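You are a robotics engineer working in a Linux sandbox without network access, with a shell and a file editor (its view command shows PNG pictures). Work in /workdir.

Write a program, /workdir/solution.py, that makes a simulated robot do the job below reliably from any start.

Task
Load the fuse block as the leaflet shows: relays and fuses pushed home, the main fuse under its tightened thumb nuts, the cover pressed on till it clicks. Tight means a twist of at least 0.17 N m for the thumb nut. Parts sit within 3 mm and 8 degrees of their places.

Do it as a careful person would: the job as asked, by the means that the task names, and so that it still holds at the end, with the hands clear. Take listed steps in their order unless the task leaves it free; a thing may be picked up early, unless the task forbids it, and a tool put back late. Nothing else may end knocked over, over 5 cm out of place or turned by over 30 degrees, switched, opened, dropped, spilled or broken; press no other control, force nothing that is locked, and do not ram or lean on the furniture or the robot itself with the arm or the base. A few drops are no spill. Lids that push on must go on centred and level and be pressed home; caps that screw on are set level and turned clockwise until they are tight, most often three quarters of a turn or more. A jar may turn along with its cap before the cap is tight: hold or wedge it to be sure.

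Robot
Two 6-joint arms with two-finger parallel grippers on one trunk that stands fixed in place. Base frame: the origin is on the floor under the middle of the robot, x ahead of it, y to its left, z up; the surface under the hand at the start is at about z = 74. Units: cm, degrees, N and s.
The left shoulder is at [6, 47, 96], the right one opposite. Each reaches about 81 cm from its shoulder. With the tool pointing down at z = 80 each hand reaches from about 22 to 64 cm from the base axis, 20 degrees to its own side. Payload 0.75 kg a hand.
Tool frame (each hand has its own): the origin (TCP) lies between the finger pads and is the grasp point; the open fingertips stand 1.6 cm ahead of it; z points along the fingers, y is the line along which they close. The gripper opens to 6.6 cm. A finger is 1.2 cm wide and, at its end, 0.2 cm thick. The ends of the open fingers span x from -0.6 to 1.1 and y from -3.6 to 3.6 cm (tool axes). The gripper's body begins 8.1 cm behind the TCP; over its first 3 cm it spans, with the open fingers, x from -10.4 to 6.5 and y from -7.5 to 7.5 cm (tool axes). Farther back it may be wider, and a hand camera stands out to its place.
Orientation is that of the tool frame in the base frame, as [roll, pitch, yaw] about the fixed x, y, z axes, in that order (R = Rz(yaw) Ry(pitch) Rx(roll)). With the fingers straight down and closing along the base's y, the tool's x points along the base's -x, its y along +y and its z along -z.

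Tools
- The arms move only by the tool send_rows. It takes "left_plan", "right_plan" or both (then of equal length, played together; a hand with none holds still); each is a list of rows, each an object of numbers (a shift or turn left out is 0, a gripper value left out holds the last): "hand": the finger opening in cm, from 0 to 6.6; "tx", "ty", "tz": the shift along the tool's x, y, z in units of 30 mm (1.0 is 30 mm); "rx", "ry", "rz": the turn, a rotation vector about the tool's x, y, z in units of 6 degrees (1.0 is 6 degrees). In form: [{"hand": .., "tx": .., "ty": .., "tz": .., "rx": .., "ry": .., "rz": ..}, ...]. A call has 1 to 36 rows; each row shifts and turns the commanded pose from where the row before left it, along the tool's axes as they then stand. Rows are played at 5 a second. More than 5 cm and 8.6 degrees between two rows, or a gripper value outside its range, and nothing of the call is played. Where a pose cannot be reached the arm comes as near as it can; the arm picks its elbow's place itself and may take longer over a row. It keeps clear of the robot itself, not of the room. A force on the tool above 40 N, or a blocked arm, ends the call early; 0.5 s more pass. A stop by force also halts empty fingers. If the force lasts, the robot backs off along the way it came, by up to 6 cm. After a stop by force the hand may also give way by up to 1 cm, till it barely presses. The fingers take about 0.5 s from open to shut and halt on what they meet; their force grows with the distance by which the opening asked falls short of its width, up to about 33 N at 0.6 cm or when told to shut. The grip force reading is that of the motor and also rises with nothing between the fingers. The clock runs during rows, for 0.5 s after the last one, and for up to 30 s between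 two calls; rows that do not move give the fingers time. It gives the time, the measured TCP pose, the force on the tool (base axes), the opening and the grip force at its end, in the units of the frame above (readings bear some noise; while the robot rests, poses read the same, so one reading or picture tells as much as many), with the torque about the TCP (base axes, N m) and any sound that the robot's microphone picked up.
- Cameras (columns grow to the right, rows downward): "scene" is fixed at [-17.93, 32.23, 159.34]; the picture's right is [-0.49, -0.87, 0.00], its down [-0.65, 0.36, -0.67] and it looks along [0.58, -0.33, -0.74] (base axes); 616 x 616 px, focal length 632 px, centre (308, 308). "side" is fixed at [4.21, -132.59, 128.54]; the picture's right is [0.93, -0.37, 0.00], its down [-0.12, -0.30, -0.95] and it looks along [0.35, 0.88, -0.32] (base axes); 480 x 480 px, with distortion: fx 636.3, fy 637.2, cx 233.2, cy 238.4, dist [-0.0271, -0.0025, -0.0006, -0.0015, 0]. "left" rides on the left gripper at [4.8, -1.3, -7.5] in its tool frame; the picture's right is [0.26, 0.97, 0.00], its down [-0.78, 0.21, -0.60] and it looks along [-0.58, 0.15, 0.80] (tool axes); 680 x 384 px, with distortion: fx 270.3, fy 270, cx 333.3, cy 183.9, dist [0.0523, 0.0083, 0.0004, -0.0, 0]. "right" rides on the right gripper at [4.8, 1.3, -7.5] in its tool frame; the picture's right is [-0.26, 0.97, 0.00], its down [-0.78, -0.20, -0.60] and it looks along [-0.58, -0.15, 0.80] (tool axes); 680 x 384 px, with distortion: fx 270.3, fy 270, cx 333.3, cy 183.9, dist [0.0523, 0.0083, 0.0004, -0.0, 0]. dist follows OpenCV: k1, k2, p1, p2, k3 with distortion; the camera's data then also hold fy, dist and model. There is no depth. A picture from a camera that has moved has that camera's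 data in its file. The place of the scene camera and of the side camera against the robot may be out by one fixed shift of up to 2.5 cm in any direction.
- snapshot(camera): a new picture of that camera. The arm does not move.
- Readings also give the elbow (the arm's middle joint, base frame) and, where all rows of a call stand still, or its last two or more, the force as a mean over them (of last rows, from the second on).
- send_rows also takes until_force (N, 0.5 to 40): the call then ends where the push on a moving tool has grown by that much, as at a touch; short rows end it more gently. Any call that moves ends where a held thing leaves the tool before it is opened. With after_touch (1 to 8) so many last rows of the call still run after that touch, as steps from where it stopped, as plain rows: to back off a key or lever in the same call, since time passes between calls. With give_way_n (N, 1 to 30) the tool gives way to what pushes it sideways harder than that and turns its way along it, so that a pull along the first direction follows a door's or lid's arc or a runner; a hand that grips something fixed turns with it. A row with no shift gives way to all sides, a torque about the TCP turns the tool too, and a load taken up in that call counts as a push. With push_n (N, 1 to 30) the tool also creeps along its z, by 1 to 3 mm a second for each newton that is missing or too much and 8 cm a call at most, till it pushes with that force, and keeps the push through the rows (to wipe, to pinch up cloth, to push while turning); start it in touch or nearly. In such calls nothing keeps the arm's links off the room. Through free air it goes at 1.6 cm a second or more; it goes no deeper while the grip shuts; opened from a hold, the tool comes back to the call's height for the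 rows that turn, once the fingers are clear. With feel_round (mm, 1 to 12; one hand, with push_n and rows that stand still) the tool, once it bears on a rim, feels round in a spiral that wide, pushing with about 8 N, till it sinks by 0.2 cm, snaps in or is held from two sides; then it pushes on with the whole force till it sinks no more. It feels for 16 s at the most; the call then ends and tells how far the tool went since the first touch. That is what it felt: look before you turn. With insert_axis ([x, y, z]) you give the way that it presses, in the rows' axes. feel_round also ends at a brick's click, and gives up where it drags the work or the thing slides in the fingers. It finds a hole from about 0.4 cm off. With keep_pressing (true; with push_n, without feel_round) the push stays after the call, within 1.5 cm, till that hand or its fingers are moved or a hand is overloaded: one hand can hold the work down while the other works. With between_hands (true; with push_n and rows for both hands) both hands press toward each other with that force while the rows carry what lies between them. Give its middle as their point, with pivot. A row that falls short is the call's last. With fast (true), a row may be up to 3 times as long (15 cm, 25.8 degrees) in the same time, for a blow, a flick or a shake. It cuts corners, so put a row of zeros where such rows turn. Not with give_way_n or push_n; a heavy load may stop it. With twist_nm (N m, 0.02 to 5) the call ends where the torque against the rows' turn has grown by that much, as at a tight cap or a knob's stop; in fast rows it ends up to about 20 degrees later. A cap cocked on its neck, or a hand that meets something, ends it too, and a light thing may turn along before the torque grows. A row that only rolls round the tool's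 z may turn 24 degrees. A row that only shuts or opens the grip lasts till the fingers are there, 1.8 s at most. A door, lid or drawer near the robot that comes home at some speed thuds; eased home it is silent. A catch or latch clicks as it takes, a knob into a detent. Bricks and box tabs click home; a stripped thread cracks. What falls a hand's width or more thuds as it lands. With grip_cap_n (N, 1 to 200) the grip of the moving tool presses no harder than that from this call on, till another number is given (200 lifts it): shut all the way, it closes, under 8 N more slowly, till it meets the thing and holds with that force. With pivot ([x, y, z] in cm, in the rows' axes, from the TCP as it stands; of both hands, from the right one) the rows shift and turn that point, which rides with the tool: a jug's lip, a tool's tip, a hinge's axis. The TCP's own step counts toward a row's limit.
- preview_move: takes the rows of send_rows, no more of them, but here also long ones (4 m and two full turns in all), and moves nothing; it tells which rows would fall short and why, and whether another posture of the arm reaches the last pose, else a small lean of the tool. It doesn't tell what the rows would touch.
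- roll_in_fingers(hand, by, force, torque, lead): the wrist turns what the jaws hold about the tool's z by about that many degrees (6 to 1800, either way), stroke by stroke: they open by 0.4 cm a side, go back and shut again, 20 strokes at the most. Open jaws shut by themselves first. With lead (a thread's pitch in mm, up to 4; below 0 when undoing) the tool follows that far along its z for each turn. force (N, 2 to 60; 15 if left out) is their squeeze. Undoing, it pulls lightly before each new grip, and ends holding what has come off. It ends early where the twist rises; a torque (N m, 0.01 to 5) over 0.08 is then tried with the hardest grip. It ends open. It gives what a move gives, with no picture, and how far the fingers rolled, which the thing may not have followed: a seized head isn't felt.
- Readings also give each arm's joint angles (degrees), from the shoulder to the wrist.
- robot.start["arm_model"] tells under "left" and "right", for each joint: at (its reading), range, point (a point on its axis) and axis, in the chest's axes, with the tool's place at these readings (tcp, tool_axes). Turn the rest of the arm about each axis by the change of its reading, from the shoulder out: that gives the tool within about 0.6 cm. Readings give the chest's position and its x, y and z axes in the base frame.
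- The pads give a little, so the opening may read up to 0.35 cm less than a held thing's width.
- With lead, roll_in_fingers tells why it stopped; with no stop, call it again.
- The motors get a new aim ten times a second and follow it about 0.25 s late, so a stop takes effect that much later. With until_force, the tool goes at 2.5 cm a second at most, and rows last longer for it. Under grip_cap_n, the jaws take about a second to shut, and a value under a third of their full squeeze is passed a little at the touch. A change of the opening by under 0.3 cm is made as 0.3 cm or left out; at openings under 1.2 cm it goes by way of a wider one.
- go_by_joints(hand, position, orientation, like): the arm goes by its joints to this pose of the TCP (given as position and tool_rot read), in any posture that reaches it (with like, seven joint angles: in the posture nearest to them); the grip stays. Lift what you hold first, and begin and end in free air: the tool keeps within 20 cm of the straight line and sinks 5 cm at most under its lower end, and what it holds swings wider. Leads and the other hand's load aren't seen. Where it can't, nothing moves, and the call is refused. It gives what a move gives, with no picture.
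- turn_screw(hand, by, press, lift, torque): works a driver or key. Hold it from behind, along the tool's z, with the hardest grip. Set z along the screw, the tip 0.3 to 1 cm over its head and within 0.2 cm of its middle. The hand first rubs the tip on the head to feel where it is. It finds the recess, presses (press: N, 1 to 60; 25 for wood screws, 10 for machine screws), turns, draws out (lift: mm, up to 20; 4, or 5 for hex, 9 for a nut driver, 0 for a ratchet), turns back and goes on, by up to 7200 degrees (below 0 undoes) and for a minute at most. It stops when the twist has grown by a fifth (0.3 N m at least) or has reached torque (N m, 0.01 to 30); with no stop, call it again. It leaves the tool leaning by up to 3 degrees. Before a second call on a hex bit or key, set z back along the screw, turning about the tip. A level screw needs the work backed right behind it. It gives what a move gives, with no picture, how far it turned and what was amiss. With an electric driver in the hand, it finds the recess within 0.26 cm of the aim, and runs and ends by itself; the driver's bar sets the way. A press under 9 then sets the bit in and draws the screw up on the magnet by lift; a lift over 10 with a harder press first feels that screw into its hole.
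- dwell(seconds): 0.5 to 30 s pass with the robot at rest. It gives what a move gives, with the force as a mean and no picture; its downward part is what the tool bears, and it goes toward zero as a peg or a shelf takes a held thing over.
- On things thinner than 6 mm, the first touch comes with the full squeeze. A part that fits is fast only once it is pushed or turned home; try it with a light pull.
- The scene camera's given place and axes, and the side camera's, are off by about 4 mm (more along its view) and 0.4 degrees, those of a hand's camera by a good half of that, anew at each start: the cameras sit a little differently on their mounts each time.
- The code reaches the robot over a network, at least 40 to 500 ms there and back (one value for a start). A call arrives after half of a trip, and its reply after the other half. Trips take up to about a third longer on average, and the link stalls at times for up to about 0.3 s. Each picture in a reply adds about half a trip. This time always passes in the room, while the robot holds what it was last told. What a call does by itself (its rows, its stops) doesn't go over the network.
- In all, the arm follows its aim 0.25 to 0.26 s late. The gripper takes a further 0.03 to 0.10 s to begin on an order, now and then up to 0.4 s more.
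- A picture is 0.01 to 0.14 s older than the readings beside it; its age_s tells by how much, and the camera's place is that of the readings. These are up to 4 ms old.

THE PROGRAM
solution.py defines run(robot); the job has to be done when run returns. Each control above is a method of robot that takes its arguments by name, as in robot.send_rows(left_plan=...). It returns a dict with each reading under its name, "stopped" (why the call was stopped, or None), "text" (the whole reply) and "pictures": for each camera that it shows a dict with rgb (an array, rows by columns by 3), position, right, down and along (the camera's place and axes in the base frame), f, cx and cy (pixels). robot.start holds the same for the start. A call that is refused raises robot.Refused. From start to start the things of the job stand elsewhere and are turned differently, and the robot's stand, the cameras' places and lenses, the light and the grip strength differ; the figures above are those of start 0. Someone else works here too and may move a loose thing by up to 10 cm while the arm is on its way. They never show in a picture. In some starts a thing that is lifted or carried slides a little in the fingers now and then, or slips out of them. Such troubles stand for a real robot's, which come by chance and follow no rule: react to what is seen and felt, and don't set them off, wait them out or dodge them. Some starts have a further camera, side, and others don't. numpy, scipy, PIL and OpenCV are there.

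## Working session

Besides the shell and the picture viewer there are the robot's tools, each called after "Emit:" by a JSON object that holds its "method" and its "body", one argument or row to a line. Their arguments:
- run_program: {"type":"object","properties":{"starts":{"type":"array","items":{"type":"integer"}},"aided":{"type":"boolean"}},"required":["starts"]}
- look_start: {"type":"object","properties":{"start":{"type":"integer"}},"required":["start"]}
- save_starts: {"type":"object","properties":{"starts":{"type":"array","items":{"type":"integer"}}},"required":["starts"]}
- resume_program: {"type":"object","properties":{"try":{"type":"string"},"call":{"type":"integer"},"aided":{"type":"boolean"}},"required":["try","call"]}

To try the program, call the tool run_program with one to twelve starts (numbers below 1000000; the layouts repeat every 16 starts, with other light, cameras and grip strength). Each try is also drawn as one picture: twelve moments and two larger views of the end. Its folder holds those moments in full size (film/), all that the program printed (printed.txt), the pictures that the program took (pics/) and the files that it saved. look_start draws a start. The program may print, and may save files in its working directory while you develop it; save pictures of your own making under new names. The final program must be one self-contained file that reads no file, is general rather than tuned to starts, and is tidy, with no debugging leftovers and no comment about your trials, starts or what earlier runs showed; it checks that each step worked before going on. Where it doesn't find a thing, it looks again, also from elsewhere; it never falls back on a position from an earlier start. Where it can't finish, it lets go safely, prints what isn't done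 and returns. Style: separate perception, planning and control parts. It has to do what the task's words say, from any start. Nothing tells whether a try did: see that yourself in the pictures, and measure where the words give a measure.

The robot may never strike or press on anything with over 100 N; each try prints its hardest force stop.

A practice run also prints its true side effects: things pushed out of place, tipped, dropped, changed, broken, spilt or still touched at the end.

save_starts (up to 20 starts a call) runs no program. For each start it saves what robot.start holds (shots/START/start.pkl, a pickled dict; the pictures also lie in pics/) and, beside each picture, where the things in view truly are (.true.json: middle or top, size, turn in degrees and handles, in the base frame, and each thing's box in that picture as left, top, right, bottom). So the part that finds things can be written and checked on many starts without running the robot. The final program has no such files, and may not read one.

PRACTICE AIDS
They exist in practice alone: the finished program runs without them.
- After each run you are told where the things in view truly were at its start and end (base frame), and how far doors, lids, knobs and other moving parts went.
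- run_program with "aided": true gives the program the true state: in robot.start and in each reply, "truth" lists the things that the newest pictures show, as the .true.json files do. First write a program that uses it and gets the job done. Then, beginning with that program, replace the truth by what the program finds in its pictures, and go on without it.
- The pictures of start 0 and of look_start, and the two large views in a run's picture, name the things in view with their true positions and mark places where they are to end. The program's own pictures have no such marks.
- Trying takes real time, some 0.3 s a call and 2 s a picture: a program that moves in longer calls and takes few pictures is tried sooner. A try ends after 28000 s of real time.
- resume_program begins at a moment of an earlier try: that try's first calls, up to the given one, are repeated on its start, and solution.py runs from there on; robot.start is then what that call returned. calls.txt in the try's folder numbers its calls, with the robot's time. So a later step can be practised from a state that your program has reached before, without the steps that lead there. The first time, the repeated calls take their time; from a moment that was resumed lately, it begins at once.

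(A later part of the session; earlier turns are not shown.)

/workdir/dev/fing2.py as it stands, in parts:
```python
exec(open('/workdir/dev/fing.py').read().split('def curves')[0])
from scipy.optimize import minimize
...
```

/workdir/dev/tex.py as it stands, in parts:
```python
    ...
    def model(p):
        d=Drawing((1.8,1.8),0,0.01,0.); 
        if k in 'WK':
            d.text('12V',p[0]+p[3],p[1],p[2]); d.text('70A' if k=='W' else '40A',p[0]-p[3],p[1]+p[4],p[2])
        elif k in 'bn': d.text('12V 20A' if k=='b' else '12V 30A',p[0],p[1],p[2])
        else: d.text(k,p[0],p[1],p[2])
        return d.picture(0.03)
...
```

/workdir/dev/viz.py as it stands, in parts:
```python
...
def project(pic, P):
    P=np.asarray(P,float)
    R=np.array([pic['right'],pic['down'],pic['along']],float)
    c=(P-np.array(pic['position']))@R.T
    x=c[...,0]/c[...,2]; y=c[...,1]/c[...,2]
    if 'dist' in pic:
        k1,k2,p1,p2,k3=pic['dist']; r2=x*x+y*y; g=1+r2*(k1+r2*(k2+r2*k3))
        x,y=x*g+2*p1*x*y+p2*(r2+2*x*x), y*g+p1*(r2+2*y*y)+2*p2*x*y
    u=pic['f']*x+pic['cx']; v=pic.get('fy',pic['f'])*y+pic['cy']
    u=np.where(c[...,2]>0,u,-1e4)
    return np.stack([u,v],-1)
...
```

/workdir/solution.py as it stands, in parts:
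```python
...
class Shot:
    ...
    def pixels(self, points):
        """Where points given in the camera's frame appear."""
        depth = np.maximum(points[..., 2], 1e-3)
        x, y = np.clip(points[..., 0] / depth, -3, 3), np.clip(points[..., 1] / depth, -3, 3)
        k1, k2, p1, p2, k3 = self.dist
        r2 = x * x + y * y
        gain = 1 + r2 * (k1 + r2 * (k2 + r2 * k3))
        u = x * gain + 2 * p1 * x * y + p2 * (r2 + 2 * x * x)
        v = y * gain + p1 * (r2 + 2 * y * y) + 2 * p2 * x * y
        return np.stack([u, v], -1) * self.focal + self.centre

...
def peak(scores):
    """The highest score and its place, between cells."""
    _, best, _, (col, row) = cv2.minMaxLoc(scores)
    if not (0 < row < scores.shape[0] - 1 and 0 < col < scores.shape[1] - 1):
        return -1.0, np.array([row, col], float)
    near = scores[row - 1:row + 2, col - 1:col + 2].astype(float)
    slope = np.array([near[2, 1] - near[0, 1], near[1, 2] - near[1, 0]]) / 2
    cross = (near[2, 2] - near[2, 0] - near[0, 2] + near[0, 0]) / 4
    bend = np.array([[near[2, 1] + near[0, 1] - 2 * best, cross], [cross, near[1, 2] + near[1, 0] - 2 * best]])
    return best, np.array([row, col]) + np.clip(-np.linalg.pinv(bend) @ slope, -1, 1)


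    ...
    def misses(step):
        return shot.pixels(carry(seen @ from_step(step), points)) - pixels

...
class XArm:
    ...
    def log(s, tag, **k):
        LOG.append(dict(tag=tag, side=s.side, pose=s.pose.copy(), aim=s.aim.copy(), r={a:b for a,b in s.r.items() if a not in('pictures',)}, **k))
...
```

View /tmp/a.png

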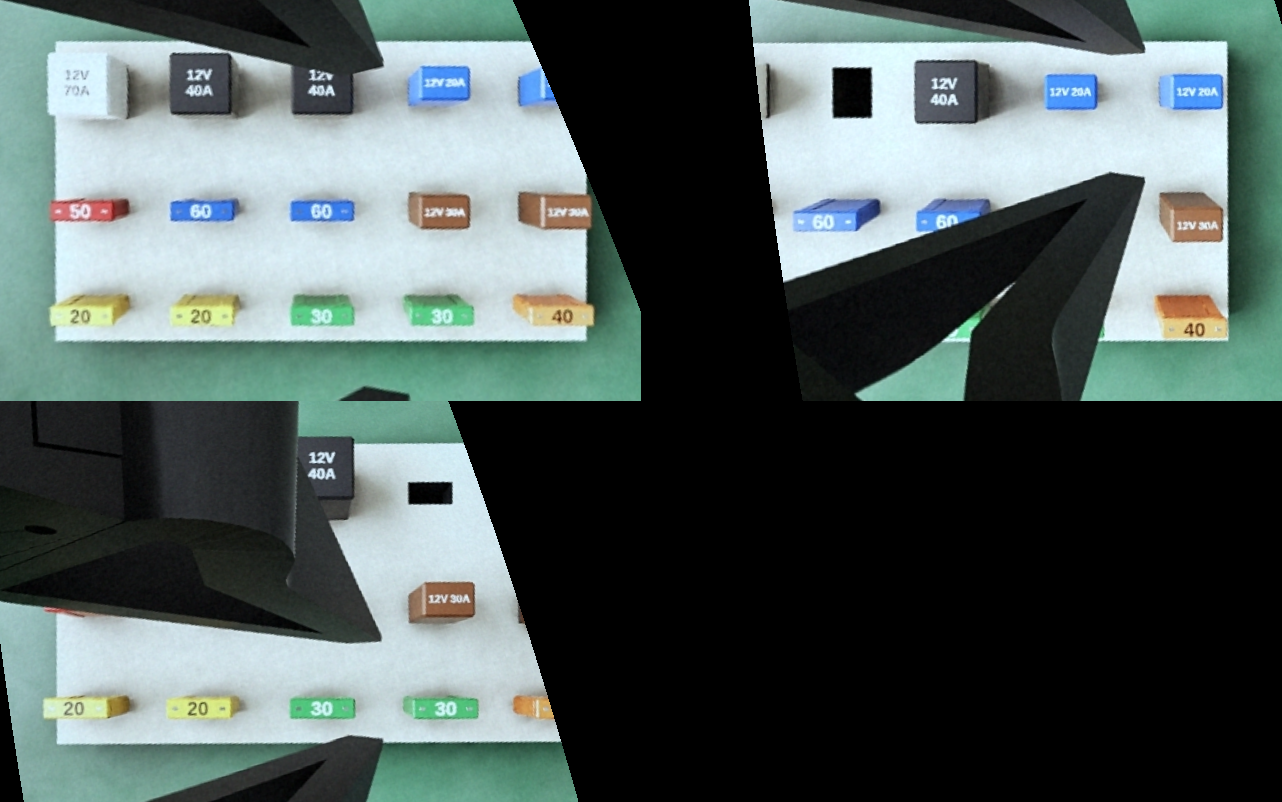

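```bash
cd /workdir; mkdir -p old; cp -r src old/src0; cat > build.py <<'E'
import sys,glob,re
args=sys.argv[1:]; final=args==['final']
parts=[open(f).read().strip('\n') for f in sorted(glob.glob('/workdir/src/*.py'))]
if not final: parts+=[open(f).read().strip('\n') for f in ['/workdir/exp/trace.py']+args]
text='\n\n\n'.join(parts)+'\n'
text=re.sub(r'^ *#D .*\n','',text,flags=re.M) if final else re.sub(r'^( *)#D ',r'\1',text,flags=re.M)
open('/workdir/solution.py','w').write(text)
E
cat > src/a_geometry.py <<'E'
"""Loads the fuse block: relays, fuses, the main fuse under its thumb nuts, then the cover."""

from dataclasses import dataclass

import cv2
import numpy as np
from scipy.spatial.transform import Rotation

# ======================================================================================
# Geometry: poses are 4 x 4 matrices, lengths are in cm, angles in degrees
# ======================================================================================


def frame(rot=None, pos=None):
    pose = np.eye(4)
    if rot is not None:
        pose[:3, :3] = rot
    if pos is not None:
        pose[:3, 3] = pos
    return pose


def shift(x=0.0, y=0.0, z=0.0):
    return frame(pos=(x, y, z))


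def turn(axis, degrees):
    return frame(Rotation.from_euler(axis, degrees, degrees=True).as_matrix())


def level(x, y, yaw, z):
    return shift(x, y, z) @ turn("z", yaw)


def down(yaw=0.0, lean=0.0):
    """The tool pointing down, turned by `yaw` and leaning about the line along which it closes."""
    return turn("z", yaw) @ turn("y", lean) @ frame(np.diag([-1.0, 1.0, -1.0]))


def inv(pose):
    rot = pose[:3, :3].T
    return frame(rot, -rot @ pose[:3, 3])


def carry(pose, points):
    return np.asarray(points, float) @ pose[:3, :3].T + pose[:3, 3]


def from_step(step):
    """The pose made of a shift and a rotation vector."""
    return frame(Rotation.from_rotvec(step[3:], degrees=True).as_matrix(), step[:3])


def to_step(pose):
    return np.r_[pose[:3, 3], Rotation.from_matrix(pose[:3, :3]).as_rotvec(degrees=True)]


def nudged(pose, step):
    """The pose shifted, and turned about its own origin, along the room's axes."""
    return frame(from_step(step)[:3, :3] @ pose[:3, :3], pose[:3, 3] + step[:3])


def between(start, end):
    """The step that nudges `start` to `end`."""
    return to_step(frame(end[:3, :3] @ start[:3, :3].T, end[:3, 3] - start[:3, 3]))


def heading(pose):
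    return np.degrees(np.arctan2(pose[1, 0] - pose[0, 1], pose[0, 0] + pose[1, 1]))


def wrap(angle, period=360.0):
    return (angle + period / 2) % period - period / 2


def norm(vector):
    return float(np.linalg.norm(vector))


def robust_fit(misses, count):
    """Fits `count` unknowns, each expected within 0 +- 1, so that pairs of scaled misses vanish.

    Gives the solution, its covariance and the size of each pair that is left.
    """
    x, weights = np.zeros(count), 1.0
    for tolerance in (30.0, 15.0, 8.0, 4.0, 2.5, 2.5, 2.5):
        now = misses(x)
        slope = np.stack([(misses(x + d) - now) / 1e-4 for d in np.eye(count) * 1e-4], -1)
        now, slope = (now.T * weights).T.ravel(), (slope.T * weights).T.reshape(-1, count)
        spread = np.linalg.inv(slope.T @ slope + np.eye(count))
        x = x - spread @ (slope.T @ now + x)
        left = np.linalg.norm(misses(x), axis=1)
        weights = 1 / (1 + (left / tolerance) ** 2)
    return x, spread, left
E
cat > src/b_print.py <<'E'
# ======================================================================================
# The kit: what the parts look like and where the leaflet puts them
# ======================================================================================

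# Centre lines of the printed letters, in hundredths of the type size.
STROKES = {
    "0": "28,64 16,61 11,48 11,20 17,8 28,4 38,8 44,20 44,48 39,61 28,64",
    "1": "11,54 30,62 30,5 / 11,5 46,5",
    "2": "11,55 18,62 29,65 41,61 44,48 39,38 18,20 9,7 46,6",
    "3": "11,55 18,62 28,65 40,61 45,52 36,37 25,35 38,33 46,20 41,7 29,4 16,7 10,14",
    "4": "40,5 40,62 33,62 6,20 49,19",
    "5": "43,63 13,63 12,36 31,40 42,36 47,21 41,9 30,4 17,7 11,13",
    "6": "43,59 33,65 20,62 12,50 10,30 16,10 29,4 42,8 46,22 42,36 29,38 15,33",
    "7": "9,63 45,62 31,37 23,20 20,6",
    "A": "11,5 32,63 40,63 61,5 / 20,23 52,23",
    "D": "14,6 14,63 36,63 53,56 61,35 54,14 38,6 14,6",
    "I": "14,6 14,63",
    "K": "14,5 14,63 / 58,64 14,22 / 33,37 61,4",
    "M": "13,6 13,63 20,63 41,6 63,63 70,63 70,6",
    "N": "13,6 13,63 18,63 54,6 59,6 59,63",
    "P": "14,6 14,63 40,63 52,58 56,47 52,35 40,30 14,30",
    "U": "13,63 13,25 19,10 36,5 53,10 59,25 59,63",
    "V": "10,63 31,6 36,6 57,63",
}
ADVANCE = {" ": 27.8, "I": 27.8, "M": 83.3, "P": 66.7, "V": 66.7, **dict.fromkeys("ADKNU", 72.2)}


class Drawing:
    """A level face as seen from above, x up and y to the left; `marks` are its telling patches."""

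    FINE = 4

    def __init__(self, half, res, ground):
        self.res = res
        self.middle = np.round(np.array(half) / res).astype(int)
        self.canvas = np.full((*((2 * self.middle + 1) * self.FINE), np.size(ground)), ground, np.float32)
        self.marks = []
        self._blurred = {}

    def _corners(self, points):
        cells = (self.middle - np.array(points) / self.res + 0.5) * self.FINE - 0.5
        return np.round(cells[:, ::-1] * 16).astype(np.int32)

    def box(self, x, y, half_x, half_y, shade):
        trim = 0.5 * self.res / self.FINE
        signs = np.array([(1, 1), (1, -1), (-1, -1), (-1, 1)])
        corners = self._corners((x, y) + signs * (half_x - trim, half_y - trim))
        cv2.fillConvexPoly(self.canvas, corners, shade, cv2.LINE_8, 4)

    def text(self, words, x, y, size, shade=1.0):
        """Writes words centred on (x, y); gives each letter's middle and half size."""
        widths = [ADVANCE.get(c, 55.6) - 5.5 * (words[i:i + 2] == " A") for i, c in enumerate(words)]
        unit, letters = size / 100, []
        left = y + sum(widths) * unit / 2
        thick = max(1, round(13.0 * unit / self.res * self.FINE))
        for letter, width in zip(words, widths):
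            if letter != " ":
                for stroke in STROKES[letter].split("/"):
                    line = np.array([p.split(",") for p in stroke.split()], float)
                    points = np.c_[x + (line[:, 1] - 34.4) * unit, left - line[:, 0] * unit]
                    cv2.polylines(self.canvas, [self._corners(points)], False, shade, thick, cv2.LINE_8, 4)
                letters.append((x, left - width * unit / 2, 0.45 * size, max(width, 50) * unit / 2 + 0.04))
            left -= width * unit
        return letters

    def picture(self, blur=0.0):
        key = round(max(blur / self.res, 0.5) * 2) / 2
        if key not in self._blurred:
            small = cv2.resize(self.canvas, None, fx=1 / self.FINE, fy=1 / self.FINE, interpolation=cv2.INTER_AREA)
            self._blurred[key] = cv2.GaussianBlur(small, (0, 0), key)
        return self._blurred[key]
E
cat > src/c_kit.py <<'E'
@dataclass(frozen=True)
class Shape:
    """A plug-in part's housing. Its frame lies in the middle of its top, the label upright from -x."""

    half: tuple
    body: float
    blades: float
    type_size: float
    hole: tuple
    outline: tuple
    slots: tuple


LARGE = Shape((1.4, 1.4), 2.5, 1.1, 0.64, (1.22, 0.95), (1.5, 1.5),
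              ((0.81, 0, 0.138, 0.412), (0, 0.84, 0.412, 0.138), (0, -0.84, 0.412, 0.138), (-0.83, 0, 0.412, 0.138)))
SMALL = Shape((0.78, 1.15), 2.6, 1.1, 0.46, (0.53, 1.07), (0.868, 1.25),
              ((0, 0.7, 0.412, 0.138), (0, 0, 0.412, 0.138), (0.45, -0.745, 0.138, 0.345), (-0.45, -0.745, 0.138, 0.345)))
FUSE = Shape((0.45, 1.46), 2.2, 1.25, 0.868, (0.13, 1.3), (0.54, 1.555),
             ((0, 0.82, 0.138, 0.5), (0, -0.82, 0.138, 0.5)))


class Kind:
    """A sort of plug-in part, known by its colour and its label."""

    def __init__(self, name, shape, colour, lines, ink):
        self.name, self.shape, self.colour = name, shape, colour
        self.label, self.letters = (Drawing((1.5, 1.5), res, 0.8 - 0.5 * ink) for res in (0.03, 0.02))
        for row, words in enumerate(lines):
            x, y = 0.01 + 0.696 * ((len(lines) - 1) / 2 - row), 0.04 * shape.type_size - 0.005 * len(lines) + 0.005
            self.label.text(words, x, y, shape.type_size, ink)
            self.letters.marks += self.letters.text(words, x, y, shape.type_size, ink)
        reach = np.abs(self.letters.marks)
        self.label.marks = [(0.0, 0.0, *(reach[:, :2] + reach[:, 2:]).max(0) + (0.0, 0.08))]


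WHITE = Kind("white relay", LARGE, (235, 235, 235), ("12V", "70A"), 0.0)
BLACK = Kind("black relay", LARGE, (55, 55, 58), ("12V", "40A"), 1.0)
BLUE = Kind("blue relay", SMALL, (50, 100, 215), ("12V 20A",), 1.0)
BROWN = Kind("brown relay", SMALL, (130, 80, 55), ("12V 30A",), 1.0)
AMPS = {amps: Kind(f"{amps} A fuse", FUSE, colour, (str(amps),), ink) for amps, colour, ink in (
    (20, (220, 205, 70), 0.0), (30, (60, 160, 80), 1.0), (40, (230, 145, 55), 0.0),
    (50, (205, 50, 50), 1.0), (60, (50, 95, 205), 1.0))}


@dataclass(frozen=True)
class Place:
    """A hole in the tray or a socket in the block, with the kind of part that belongs in it."""

    name: str
    kind: Kind
    x: float
    y: float

    @property
    def top(self):
        """The pose of a part that sits home in it."""
        return shift(self.x, self.y, self.kind.shape.body)


TABLE_Z, TRAY_Z, BLOCK_Z = 74.0, 75.78, 78.5

HOLES = [Place(kind.name, kind, x, 11.0 - 5.5 * column)
         for x, row in ((5.45, (WHITE, BLACK, BLACK, BLUE, BLUE)),
                        (-0.35, (AMPS[50], AMPS[60], AMPS[60], BROWN, BROWN)),
                        (-5.15, (AMPS[20], AMPS[20], AMPS[30], AMPS[30], AMPS[40])))
         for column, kind in enumerate(row)]

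RELAY_SOCKETS = ([Place(f"K{k + 1}", kind, 5.41, 8.31 - 4.61 * k) for k, kind in enumerate((BLACK, WHITE, BLACK))]
                 + [Place(f"K{k + 4}", kind, 1.0, 8.6 - 3.4 * k) for k, kind in enumerate((BLUE, BROWN, BROWN, BLUE))])
FUSE_SOCKETS = [Place(f"{amps} A", AMPS[amps], x, 8.6 - 3.4 * k)
                for x, row in ((-2.8, (30, 60, 20, 40)), (-6.0, (20, 50, 30, 60))) for k, amps in enumerate(row)]
STUDS = ((2.35, -7.7), (-2.75, -7.7))


def block_print(res):
    face = Drawing((7.8, 10.6), res, 0.3)
    for socket in RELAY_SOCKETS + FUSE_SOCKETS:
        x, y, (half_x, half_y) = socket.x, socket.y, socket.kind.shape.outline
        face.box(x, y, half_x + 0.022, half_y + 0.022, 1.0)
        face.box(x, y, half_x - 0.022, half_y - 0.022, 0.3)
        for dx, dy, slot_x, slot_y in socket.kind.shape.slots:
            face.box(x + dx, y + dy, slot_x + 0.035, slot_y + 0.035, 1.0)
            face.box(x + dx, y + dy, slot_x - 0.04, slot_y - 0.04, 0.0)
            face.marks.append((x + dx, y + dy, slot_x + 0.2, slot_y + 0.2))
        face.marks += face.text(socket.name, x - half_x - 0.553, y + 0.015, 1.02)
    face.marks += face.text("PDU 12 V", 5.813, -7.712, 1.14) + face.text("MAIN 125 A", -5.792, -7.67, 0.92)
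    return face


def hole_print(shape):
    face = Drawing((1.8, 1.8), 0.04, 0.9)
    face.box(0.0, 0.0, *shape.hole, 0.0)
    face.marks = [(0.0, 0.0, shape.hole[0] + 0.35, shape.hole[1] + 0.35)]
    return face


def tray_sketch(filled):
    """The tray's colours, with a rim of table round it."""
    face = Drawing((9.5, 15.0), 0.25, (95, 150, 115))
    face.box(0.42, 0.0, 7.5, 13.25, (210, 210, 210))
    for hole in filled:
        face.box(hole.x, hole.y, max(hole.kind.shape.half[0], 0.8), hole.kind.shape.half[1], hole.kind.colour)
    return face
E
cat > src/d_shot.py <<'E'
# ======================================================================================
# Perception
# ======================================================================================


class Shot:
    """A picture. Its camera sits at `mount` on a carrier named `carrier`, whose pose reads `read`."""

    def __init__(self, picture, carrier, read=None, mount=np.eye(4)):
        self.rgb = np.array(picture["rgb"], np.float32)
        self.grey = cv2.cvtColor(self.rgb, cv2.COLOR_RGB2GRAY)
        self.focal = np.array([picture["f"], picture.get("fy", picture["f"])], float)
        self.centre = np.array([picture["cx"], picture["cy"]], float)
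        self.dist = np.array(picture.get("dist", np.zeros(5)), float)
        axes = np.column_stack([picture["right"], picture["down"], picture["along"]])
        given = frame(Rotation.from_matrix(axes).as_matrix(), picture["position"])
        self.carrier, self.read, self.mount = carrier, given if read is None else read, mount

    def pixels(self, points):
        """Where points given in the camera's frame appear."""
        depth = np.maximum(points[..., 2], 1e-3)
        x, y = np.clip(points[..., 0] / depth, -3, 3), np.clip(points[..., 1] / depth, -3, 3)
        k1, k2, p1, p2, k3 = self.dist
        r2 = x * x + y * y
        gain = 1 + r2 * (k1 + r2 * (k2 + r2 * k3))
        u = x * gain + 2 * p1 * x * y + p2 * (r2 + 2 * x * x)
        v = y * gain + p1 * (r2 + 2 * y * y) + 2 * p2 * x * y
        return np.stack([u, v], -1) * self.focal + self.centre

    def inside(self, pixels, margin=2):
        size = np.array(self.grey.shape[::-1])
        return ((pixels >= margin) & (pixels <= size - 1 - margin)).all(-1)

    def from_above(self, image, seen, middle, res):
        """The face whose pose in the camera is `seen`, as if seen from above, and where it is in view."""
        x, y = np.meshgrid(*[(m - np.arange(2 * m + 1)) * res for m in middle], indexing="ij")
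        where = self.pixels(carry(seen, np.stack([x, y, np.zeros_like(x)], -1)))
        return sample(image, where), self.inside(where)


def sample(image, pixels):
    where = pixels.astype(np.float32)
    return cv2.remap(image, where[..., 0], where[..., 1], cv2.INTER_LINEAR, borderMode=cv2.BORDER_REPLICATE)


def blurred(image, sigma):
    return cv2.GaussianBlur(image, (0, 0), sigma)


def tints(rgb):
    """Two hues and a little of the brightness; light and colour cast merely shift them."""
    red, green, blue = np.moveaxis(np.log(rgb + 25.0), -1, 0)
    return np.dstack([red - green, blue - green, 0.1 * (red + green + blue)]).astype(np.float32)


def strokes(grey, res):
    """Fine print at an even contrast."""
    fine = blurred(grey, 0.08 / res) - blurred(grey, 0.3 / res)
    return fine / np.sqrt(blurred(fine * fine, 0.6 / res) + (0.3 * fine.std()) ** 2 + 1e-9)


def greenness(rgb):
    return np.clip(rgb[..., 1] - (rgb[..., 0] + rgb[..., 2]) / 2, 0, 40)


def peak(scores):
    """The highest score and its place, between cells."""
    _, best, _, (col, row) = cv2.minMaxLoc(scores)
    if not (0 < row < scores.shape[0] - 1 and 0 < col < scores.shape[1] - 1):
        return -1.0, np.array([row, col], float)
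    near = scores[row - 1:row + 2, col - 1:col + 2].astype(float)
    slope = np.array([near[2, 1] - near[0, 1], near[1, 2] - near[1, 0]]) / 2
    cross = (near[2, 2] - near[2, 0] - near[0, 2] + near[0, 0]) / 4
    bend = np.array([[near[2, 1] + near[0, 1] - 2 * best, cross], [cross, near[1, 2] + near[1, 0] - 2 * best]])
    return best, np.array([row, col]) + np.clip(-np.linalg.pinv(bend) @ slope, -1, 1)


def search(shot, seen, drawing, reach, yaws, lifts=(0.0,)):
    """Places near `seen` where a whole drawing may lie, as (score, pose in the camera), best first."""
    res, pad = drawing.res, int(reach / drawing.res) + 1
    coloured = drawing.canvas.shape[2] == 3
    image, prepare = (shot.rgb, tints) if coloured else (shot.grey, lambda grey: strokes(grey, res))
    image = blurred(image, max(0.5, 0.4 * res * shot.focal[0] / norm(seen[:3, 3])))
    pattern, found = prepare(drawing.picture()), []
    for guess in (seen @ level(0, 0, yaw, lift) for yaw in yaws for lift in lifts):
        view, valid = shot.from_above(image, guess, drawing.middle + pad, res)
        if valid.any():
            view = prepare(view)
            view[~valid] = view[valid].mean(0)
            view += 0.02 * np.indices(view.shape).sum(0).astype(np.float32).__mod__(2)
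            score, place = peak(cv2.matchTemplate(view, pattern, cv2.TM_CCOEFF_NORMED))
            found.append((score, guess @ shift(*(pad - place) * res)))
    return sorted(found, key=lambda entry: -entry[0])


def match_marks(shot, seen, drawing, reach, least):
    """Finds a drawing's marks within `reach` of where `seen` puts them: (point, pixel) each."""
    res, pad, found = drawing.res, int(np.ceil(reach / drawing.res)) + 1, []
    for x, y, half_x, half_y in drawing.marks:
        cell, size = np.round(np.array([(x, y), (half_x, half_y)]) / res).astype(int)
        point = np.r_[cell * res, 0.0]
        centre, (r0, c0), (r1, c1) = carry(seen, point), drawing.middle - cell - size, drawing.middle - cell + size + 1
        if centre[2] < 1.0 or not shot.inside(shot.pixels(centre)):
            continue
        window, valid = shot.from_above(shot.grey, seen @ shift(*point), size + pad, res)
        pattern = drawing.picture(0.9 * norm(centre) / shot.focal[0])[r0:r1, c0:c1]
        score, place = peak(cv2.matchTemplate(window, pattern, cv2.TM_CCOEFF_NORMED))
        row, col = np.round(place).astype(int)
        if score >= least and valid[row:row + 2 * size[0], col:col + 2 * size[1]].all():
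            found.append((point, shot.pixels(carry(seen, point + np.r_[(pad - place) * res, 0.0]))))
    return found


def edges(lines, count=12):
    """Points along lines, and the same points moved on a little."""
    along = np.linspace(0.1, 0.9, count)[:, None]
    points = np.vstack([np.add(a, np.subtract(b, a) * along) for a, b in lines])
    return np.stack([points, points + np.repeat([np.subtract(b, a) for a, b in lines], count, 0) * 0.01])


def contrast(shot, image, outline, width):
    """How much brighter `image` is to the left of an outline (in the camera's frame) than to its right."""
    here, ahead = shot.pixels(outline)
    across = (ahead - here)[..., ::-1] * (1, -1)
    across *= width / (np.linalg.norm(across, axis=-1, keepdims=True) + 1e-9)
    return (sample(image, here + across) - sample(image, here - across)).mean(-1)


def lattice(*counts):
    """Whole-numbered points from -count to count along each axis."""
    return np.stack(np.meshgrid(*[np.arange(-c, c + 1) for c in counts]), -1).reshape(-1, len(counts))


def finger_outline(gap):
    corners = np.array([(1.48, 1.43, -1.0), (0.93, 0.38, 1.6), (0.93, 0.0, 1.6), (0.0, 0.0, 1.6), (-0.93, 0.26, -1.0)])
    lines = [(corners[a] + (0, gap / 2, 0), corners[b] + (0, gap / 2, 0)) for a, b in ((0, 1), (2, 3), (3, 4))]
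    return edges(lines + [(b * (1, -1, 1), a * (1, -1, 1)) for a, b in lines])


def find_mount(shot, gap):
    """Where a hand's camera truly sits, from the fingertips against the table; None if they don't show."""
    outline, offset, seen = finger_outline(gap), np.zeros(3), inv(shot.mount)
    for step, width in ((0.12, 3.0), (0.04, 1.0), (0.012, 1.0)):
        trials = offset + lattice(6, 6, 6) * step
        image = blurred(-greenness(shot.rgb), width)
        scores = contrast(shot, image, carry(seen, outline[:, None] - trials[:, None]), width)
        offset = trials[scores.argmax()]
    return shift(*offset) @ shot.mount if scores.max() > 6.0 and norm(offset) < 0.9 else None
E
cat > src/e_belief.py <<'E'
class Belief:
    """A Gaussian estimate of the arms' reading errors and of where the block and the tray stand."""

    def __init__(self):
        self.mean, self.cov, self.spans = np.zeros(0), np.zeros((0, 0)), {}

    def __getitem__(self, name):
        return self.mean[self.spans[name]]

    def reset(self, name, value, sigma):
        if name not in self.spans:
            self.spans[name] = len(self.mean) + np.arange(len(value))
            self.mean, self.cov = np.pad(self.mean, (0, len(value))), np.pad(self.cov, (0, len(value)))
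        span = self.spans[name]
        self.mean[span], self.cov[span], self.cov[:, span] = value, 0.0, 0.0
        self.loosen(name, sigma)

    def loosen(self, name, sigma):
        self.cov[self.spans[name], self.spans[name]] += np.square(sigma)

    def fit(self, names, misses):
        """The named values that best explain the misses, what is left of these, and a way to adopt them."""
        span = np.concatenate([self.spans[name] for name in names])
        root = np.linalg.cholesky(self.cov[np.ix_(span, span)])
        step, spread, left = robust_fit(lambda x: misses(self.mean[span] + root @ x), len(span))

        def adopt():
            gain = self.cov[:, span] @ np.linalg.inv(root).T
            self.mean += gain @ step
            self.cov += gain @ (spread - np.eye(len(span))) @ gain.T

        return self.mean[span] + root @ step, left, adopt

    def camera(self, shot):
        return nudged(shot.read, self[shot.carrier]) @ shot.mount


class Holder:
    """The block or the tray: a level thing with places, some of them filled with parts."""

    name, height, enough = "", 0.0, 0

    def __init__(self, belief):
        self.belief, self.filled = belief, []

    @property
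    def pose(self):
        return level(*self.belief[self.name], self.height)

    def faces(self):
        """What there is to see: (pose on the thing, drawing, how far it may be off)."""
        return [(place.top, place.kind.label, 0.04) for place in self.filled]

    def _follow(self, shot, seen, reaches):
        """Closes in on the marks from a guess; gives the number that agree and a way to adopt the result."""
        def seen_with(values):
            return inv(nudged(shot.read, values[:6]) @ shot.mount) @ level(*values[6:], self.height)

        for reach in reaches:
            found = [(carry(pose, point), pixel, play) for pose, drawing, play in self.faces()
                     for point, pixel in match_marks(shot, seen @ pose, drawing, reach, 0.62 if reach > 0.2 else 0.72)]
            if not found:
                return 0, None
            points, pixels, play = map(np.array, zip(*found))
            noise = np.hypot(0.3, (play + 0.1 * reach) * shot.focal[0] / carry(seen, points)[:, 2])[:, None]
            values, left, adopt = self.belief.fit(
                (shot.carrier, self.name), lambda v: (shot.pixels(carry(seen_with(v), points)) - pixels) / noise)
            seen = seen_with(values)
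        #D trace('follow', name=self.name, n=len(left), good=int((left < 2.5).sum()), left=np.median(left), seen=seen)
        return int((left < 2.5).sum()), adopt

    def track(self, shot, reaches=(0.4, 0.12)):
        """Refines the estimate from a picture in which the thing is about where it was expected."""
        count, adopt = self._follow(shot, inv(self.belief.camera(shot)) @ self.pose, reaches)
        if count >= self.enough:
            adopt()
        return count >= self.enough


class Block(Holder):
    name, height, enough = "block", BLOCK_Z, 9

    def __init__(self, belief):
        super().__init__(belief)
        self.print, self.coarse = block_print(0.04), block_print(0.1)

    def faces(self):
        return [(np.eye(4), self.print, 0.0)] + super().faces()

    def find(self, shot, reach, swing):
        """Looks for the block's print within `reach` and `swing` of where it was expected."""
        seen = inv(self.belief.camera(shot)) @ self.pose
        guesses = search(shot, seen, self.coarse, reach, np.arange(-swing, swing + 1, 3), (-1.4, -0.7, 0.0, 0.7, 1.4))
        results = [self._follow(shot, guess, (0.5, 0.25, 0.12)) for _, guess in guesses[:4]]
        count, adopt = max(results, key=lambda result: result[0], default=(0, None))
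        if count >= 2 * self.enough:
            adopt()
        return count >= 2 * self.enough


class Tray(Holder):
    name, height, enough = "tray", TRAY_Z, 2

    def __init__(self, belief):
        super().__init__(belief)
        self.filled = list(HOLES)
        self.holes = {shape: hole_print(shape) for shape in (LARGE, SMALL, FUSE)}

    def faces(self):
        empty = [hole for hole in HOLES if hole not in self.filled]
        return super().faces() + [(shift(hole.x, hole.y), self.holes[hole.kind.shape], 0.03) for hole in empty]

    def spot(self, shot, middle, reach):
        """Looks for the tray's colours within `reach` of a point, turned any way."""
        camera = self.belief.camera(shot)
        seen = inv(camera) @ shift(*middle, TRAY_Z + 1.0)
        guesses = search(shot, seen, tray_sketch(self.filled), reach, range(-180, 180, 4))
        #D trace('spot', score=guesses[0][0], pose=camera @ guesses[0][1])
        if not guesses or guesses[0][0] < 0.5:
            return False
        pose = camera @ guesses[0][1]
        self.belief.reset(self.name, [*pose[:2, 3], heading(pose)], [2.5, 2.5, 4.0])
        return True

    def find(self, shot):
        """Looks for the tray a few centimetres round where it was expected."""
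        seen = inv(self.belief.camera(shot)) @ self.pose
        guesses = search(shot, seen @ shift(z=1.5), tray_sketch(self.filled), 5.0, range(-12, 13, 3))
        starts = [seen] + [guess @ shift(z=-1.5) for _, guess in guesses[:2]]
        count, adopt = max((self._follow(shot, start, (1.3, 0.5, 0.15)) for start in starts), key=lambda r: r[0])
        if count >= 6:
            adopt()
        return count >= 6


def find_top(shot, kind, seen, slack, reach=0.6):
    """The pose in the camera of a part's top near `seen`, free to shift and turn by about `slack`."""
    start = seen
    for drawing, within, least in ((kind.label, reach, 0.6), (kind.letters, 0.12, 0.65), (kind.letters, 0.05, 0.7)):
        found = match_marks(shot, seen, drawing, within, least)
        if len(found) < 0.6 * len(drawing.marks):
            return None
        points, pixels = map(np.array, zip(*found))
        step, _, _ = robust_fit(
            lambda x: (shot.pixels(carry(start @ from_step(x * slack), points)) - pixels) / 0.2, 6)
        seen = start @ from_step(step * slack)
    return seen
E
cat > src/f_arm.py <<'E'
# ======================================================================================
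# Control
# ======================================================================================


class Trouble(Exception):
    """A step didn't work out."""


class Chain:
    """The kinematics of one arm, as its readings see it."""

    def __init__(self, model, chest):
        self.real = [k for k, axis in enumerate(model["axis"]) if norm(axis) > 0.5]
        self.rest, self.limits = np.array(model["at"])[self.real], np.array(model["range"])[self.real]
        self.points = carry(chest, np.array(model["point"])[self.real])
        self.axes = np.array([chest[:3, :3] @ model["axis"][k] / norm(model["axis"][k]) for k in self.real])
        self.tool = chest @ frame(Rotation.from_matrix(np.transpose(model["tool_axes"])).as_matrix(), model["tcp"])

    def forward(self, joints):
        """The tool's pose, and its step for a degree of each joint."""
        turns = Rotation.from_rotvec(self.axes * (joints - self.rest)[:, None], degrees=True).as_matrix()
        pose, points, axes = np.eye(4), [], []
        for point, axis, rot in zip(self.points, self.axes, turns):
            points.append(carry(pose, point))
            axes.append(pose[:3, :3] @ axis)
            pose = pose @ frame(rot, point - rot @ point)
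        pose = pose @ self.tool
        return pose, np.hstack([np.radians(np.cross(axes, pose[:3, 3] - points)), axes]).T

    def inverse(self, goal, joints):
        """Joint angles near the given ones for a pose, and how far they fall short of it."""
        weights = np.array([1.0, 1.0, 1.0, 0.3, 0.3, 0.3])
        for _ in range(60):
            pose, slope = self.forward(joints)
            miss, slope = between(pose, goal) * weights, slope * weights[:, None]
            if norm(miss) < 1e-3:
                break
            step = np.linalg.solve(slope.T @ slope + 2e-4 * np.eye(6), slope.T @ miss)
            joints = np.clip(joints + step * min(1.0, 15.0 / np.abs(step).max()), *self.limits.T)
        return joints, norm(miss)


class Arm:
    """One arm. Poses are true ones in the room, but for `read` and `aim`, which the robot deals in.

    The joints are soft and stick, so the aim is put ahead of the goal, joint by joint: by the sag,
    by the lead that overcomes friction, and by what a wanted push winds them up.
    """

    SPRING = np.array([3.8, 3.8, 5.0, 1.2, 1.5, 1.2])    # N m per degree
    BAND = np.array([0.12, 0.88, 0.3, 0.12, 0.16, 0.1])  # degrees of lead that set a joint going
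    OPEN = 6.6

    def __init__(self, robot, side, belief):
        self.robot, self.side, self.belief = robot, side, belief
        start = robot.start
        chest = frame(np.transpose(start["chest axes"]), start["chest position"])
        self.chain = Chain(start["arm_model"][side], chest)
        self.sag = np.array([0.0, -1.15, -0.6, 0.0, 0.0, 0.0])
        self._note(start)
        self.aim = self.looked_from = self.read
        self.mount = inv(self.read) @ Shot(start["pictures"][side], side).read
        belief.reset(side, np.zeros(6), [0.7, 0.7, 0.7, 3.0, 3.0, 3.0])

    @property
    def pose(self):
        return nudged(self.read, self.belief[self.side])

    def _note(self, reply):
        def reading(name):
            return np.array(reply[f"{self.side}_{name}"], float)

        self.reply, self.gap, self.force = reply, float(reading("finger_gap")), reading("force")
        self.read = turn("xyz", reading("tool_rot"))
        self.read[:3, 3] = reading("position")
        self.joints, _ = self.chain.inverse(self.read, reading("joint angles")[self.chain.real])

    def solve(self, goal):
        """Joint angles that truly bring the tool to a pose, and how far they fall short."""
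        return self.chain.inverse(nudged(goal, -self.belief[self.side]), self.joints)

    def jump(self, goal):
        """Goes through free air by the joints, which also tells exactly where the aim lies."""
        angles = Rotation.from_matrix(goal[:3, :3]).as_euler("xyz", degrees=True)
        self._note(self.robot.go_by_joints(hand=self.side, position=goal[:3, 3].tolist(), orientation=angles.tolist(),
                                           like=self.reply[f"{self.side}_joint angles"]))
        self.aim = goal

    def _send(self, legs, still=1, gap=None, **options):
        """Leads the aim along (pose, cm per row) legs."""
        rows, aim = [], self.aim
        for goal, pace in legs:
            step = between(aim, goal)
            count = int(max(1, np.ceil(norm(step[:3]) / pace), np.ceil(norm(step[3:]) / min(8.0, 2.0 + 2.0 * pace))))
            for pose in [nudged(aim, step * k / count) for k in range(1, count + 1)]:
                row = to_step(inv(aim) @ pose) / (3, 3, 3, 6, 6, 6)
                rows.append((dict(zip(("tx", "ty", "tz", "rx", "ry", "rz"), row.tolist())), pose))
                aim = pose
        rows += [({}, aim) for _ in range(still)]
        if gap is not None:
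            rows[0][0]["hand"] = float(np.clip(gap, 0.0, self.OPEN))
        for first in range(0, len(rows), 36):
            batch = rows[first:first + 36]
            self._note(self.robot.send_rows(**{f"{self.side}_plan": [row for row, _ in batch]}, **options))
            self.aim = self.read if self.reply["stopped"] else batch[-1][1]
            #D trace('send', side=self.side, aim=self.aim, read=self.read, pose=self.pose, force=self.force, gap=self.gap, rows=len(batch), sag=self.sag.copy(), text=self.reply['text'], stopped=self.reply['stopped'])
            if any("out of reach" in key for key in self.reply):
                self.aim = self.read
                raise Trouble(f"the {self.side} hand can't reach so far")
            if self.reply["stopped"]:
                return False
        return True

    def move(self, goal, pace=0.3, push=None, gap=None):
        """One step toward a pose; with `push` the tool bears on something with that force (N, room axes)."""
        before, (want, short) = self.joints, self.solve(goal)
        if short > 0.05:
            raise Trouble(f"the {self.side} hand can't reach so far")
        way = np.clip((want - before) / 0.04, -1.0, 1.0)
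        lead = self.sag + self.BAND * way
        if push is not None:
            lead = lead + np.degrees(self.chain.forward(want)[1][:3].T @ push) / 100 / self.SPRING
        legs = [(self.chain.forward(before + lead)[0], 1.5), (self.chain.forward(want + lead)[0], pace)]
        free = self._send(legs, gap=gap)
        if free and push is None:
            moved, left = self.joints - before, want + lead - self.joints
            sag = np.where(np.abs(moved) > 0.06, left - self.BAND * np.sign(moved),
                           np.clip(self.sag, left - self.BAND, left + self.BAND))
            self.sag += 0.7 * (sag - self.sag)
        #D trace('move', side=self.side, goal=goal, miss=between(goal, self.pose), push=push, dq=self.joints - want, way=way)
        return free

    def grip(self, gap, **options):
        self._send([], still=4, gap=gap, **options)

    def look(self):
        """A picture from the hand's camera; the reading error may have drifted with the posture."""
        step = between(self.looked_from, self.read)
        far, round_by = min(norm(step[:3]), 40.0), min(norm(step[3:]), 60.0)
        self.belief.loosen(self.side, np.repeat([0.01 + 0.015 * far + 0.005 * round_by,
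                                                 0.03 + 0.03 * far + 0.015 * round_by], 3))
        self.looked_from = self.read
        picture = self.robot.snapshot(camera=self.side)["pictures"][self.side]
        #D trace('look', side=self.side, pic=picture, read=self.read, mount=self.mount, mean=self.belief.mean.copy(), cov=self.belief.cov.copy(), spans=dict(self.belief.spans))
        return Shot(picture, self.side, self.read, self.mount)
E
cat > exp/trace.py <<'E'
import pickle as _pickle, traceback as _tb, sys as _sys
LOG=[]
def trace(tag, **k):
    if 'pic' in k:
        p=dict(k['pic']); p['png']=cv2.imencode('.png',np.ascontiguousarray(p.pop('rgb')))[1]; k['pic']=p
    f=_sys._getframe(1); where=[]
    while f and f.f_code.co_name!='run': where.append(f.f_code.co_name); f=f.f_back
    LOG.append(dict(tag=tag, where=where[::-1], **k))
def save(): _pickle.dump(LOG, open('log.pkl','wb'))
def say(*a):
    s=' '.join(np.array2string(np.asarray(x),precision=2,suppress_small=True,floatmode='fixed',sign=' ',max_line_width=200) if isinstance(x,(np.ndarray,float,np.floating)) else str(x) for x in a)
    LOG.append(dict(tag='say',text=s))
E
cat > dev/an.py <<'E'
import glob,sys,pickle,re,os,time
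sys.path.insert(0,'/workdir/dev')
exec(compile(re.sub(r'^( *)#D ',r'\1','\n\n\n'.join(open(f).read() for f in sorted(glob.glob('/workdir/src/*.py'))),flags=re.M),'src','exec'))
exec(open('/workdir/exp/trace.py').read())
from viz import sheet
np.set_printoptions(precision=2,suppress=True,linewidth=220,sign=' ',floatmode='fixed')
def load(run):
    L=pickle.load(open(f'/workdir/runs/{run}/log.pkl','rb'))
    if isinstance(L,dict): return L
    for l in L:
        if 'pic' in l and 'png' in l['pic']: l['pic']=Lazy(l['pic'])
    return L
class Lazy(dict):
    def __missing__(s,k):
        if k=='rgb': return cv2.imdecode(s['png'],1)
        raise KeyError(k)
def last(n=None):
    R=sorted(os.listdir('/workdir/runs')); n=n or R[-1][:3]
    return [r for r in R if r.startswith(f'{int(n):03d}')]
def restore(l):
    b=Belief(); b.mean,b.cov,b.spans=l['mean'].copy(),l['cov'].copy(),dict(l['spans'])
    return b,Shot(l['pic'],l['side'],l['read'],l['mount'])
E
cat > /tmp/a1.py <<'E'
exec(open('/workdir/dev/an.py').read())
TR={0:(41.613,29.033,0.52),1:(47.2,31.46,-7.17),2:(49.167,30.76,32.24),3:(34.453,25.473,1.56),4:(49.54,27.22,-9.14),5:(54.307,30.9,-8.3),6:(42.173,27.98,-21.05),7:(54.147,27.18,17.18),8:(35.6,27.74,8.72),9:(39.133,26.293,6.62),10:(42.547,27.72,4.03),11:(46.487,25.887,3.44),12:(43.12,31.047,23.83),13:(40.9,29.133,27.03),14:(38.707,28.367,5.14),15:(49.74,29.713,9.48)}
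for s in range(16):
    pic=load(f'005_start{s}')['log'][0]['pic'] if 1<=s<=8 else pickle.load(open(f'shots/{s}/start.pkl','rb'))['pictures']['scene']
    b=Belief(); b.reset('scene',np.zeros(6),np.ones(6)); t=Tray(b); t0=time.time()
    ok=t.spot(Shot(pic,'scene'),(45,28),22); print(s,ok,round(LOG[-1]['score'],2),ok and b['tray']-TR[s],round(time.time()-t0,1))
for s in (0,4,6):
    for l in load(f'009_start{s}'):
        if l['tag']=='finger' and l['r'][l['side']+'_finger_gap']>6:
            m=inv(l['pose'])@Shot(l['pic'],'x').read; r=find_mount(Shot(l['pic'],'x',l['pose'],m),6.6); print(s,l['side'],None if r is None else r[:3,3])
E
python3 /tmp/a1.py
```

```text
0 True 0.83 [ 0.39  0.38 -0.52] 1.2
1 True 0.82 [ 1.27 -0.22 -0.83] 1.3
2 True 0.84 [ 0.61 -0.52 -0.24] 1.3
3 True 0.53 [-0.98  1.32 -1.56] 1.3
4 False 0.35 False 1.3
5 False 0.26 False 1.2
6 True 0.82 [ 1.20  1.70  1.05] 1.3
7 True 0.69 [-3.00  0.73 -1.18] 1.3
8 True 0.77 [-0.28 -0.76 -0.72] 1.3
9 True 0.79 [ 0.01  1.63  1.38] 1.3
10 True 0.76 [ 1.54 -0.54 -0.03] 1.3
11 True 0.81 [ 1.42 -0.44  0.56] 1.3
12 True 0.81 [-0.55 -1.46  0.17] 1.4
13 True 0.53 [-0.03 -2.35  0.97] 1.4
14 True 0.71 [ 3.60 -0.93 -1.14] 1.4
15 True 0.61 [-0.98 -0.28  2.52] 1.4
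0 left [ 4.91 -0.99 -7.61]
0 left [ 4.88 -0.97 -7.53]
0 right [ 4.78  1.34 -7.44]
0 right [ 4.78  1.35 -7.45]
4 left [ 4.88 -1.47 -7.77]
4 left [ 4.87 -1.48 -7.78]
4 right [ 5.10  1.24 -7.31]
4 right [ 5.12  1.24 -7.35]
6 left [ 4.84 -1.23 -7.32]
6 left [ 4.85 -1.23 -7.34]
6 right [ 4.51  1.36 -7.32]
6 right [ 4.52  1.37 -7.35]
```

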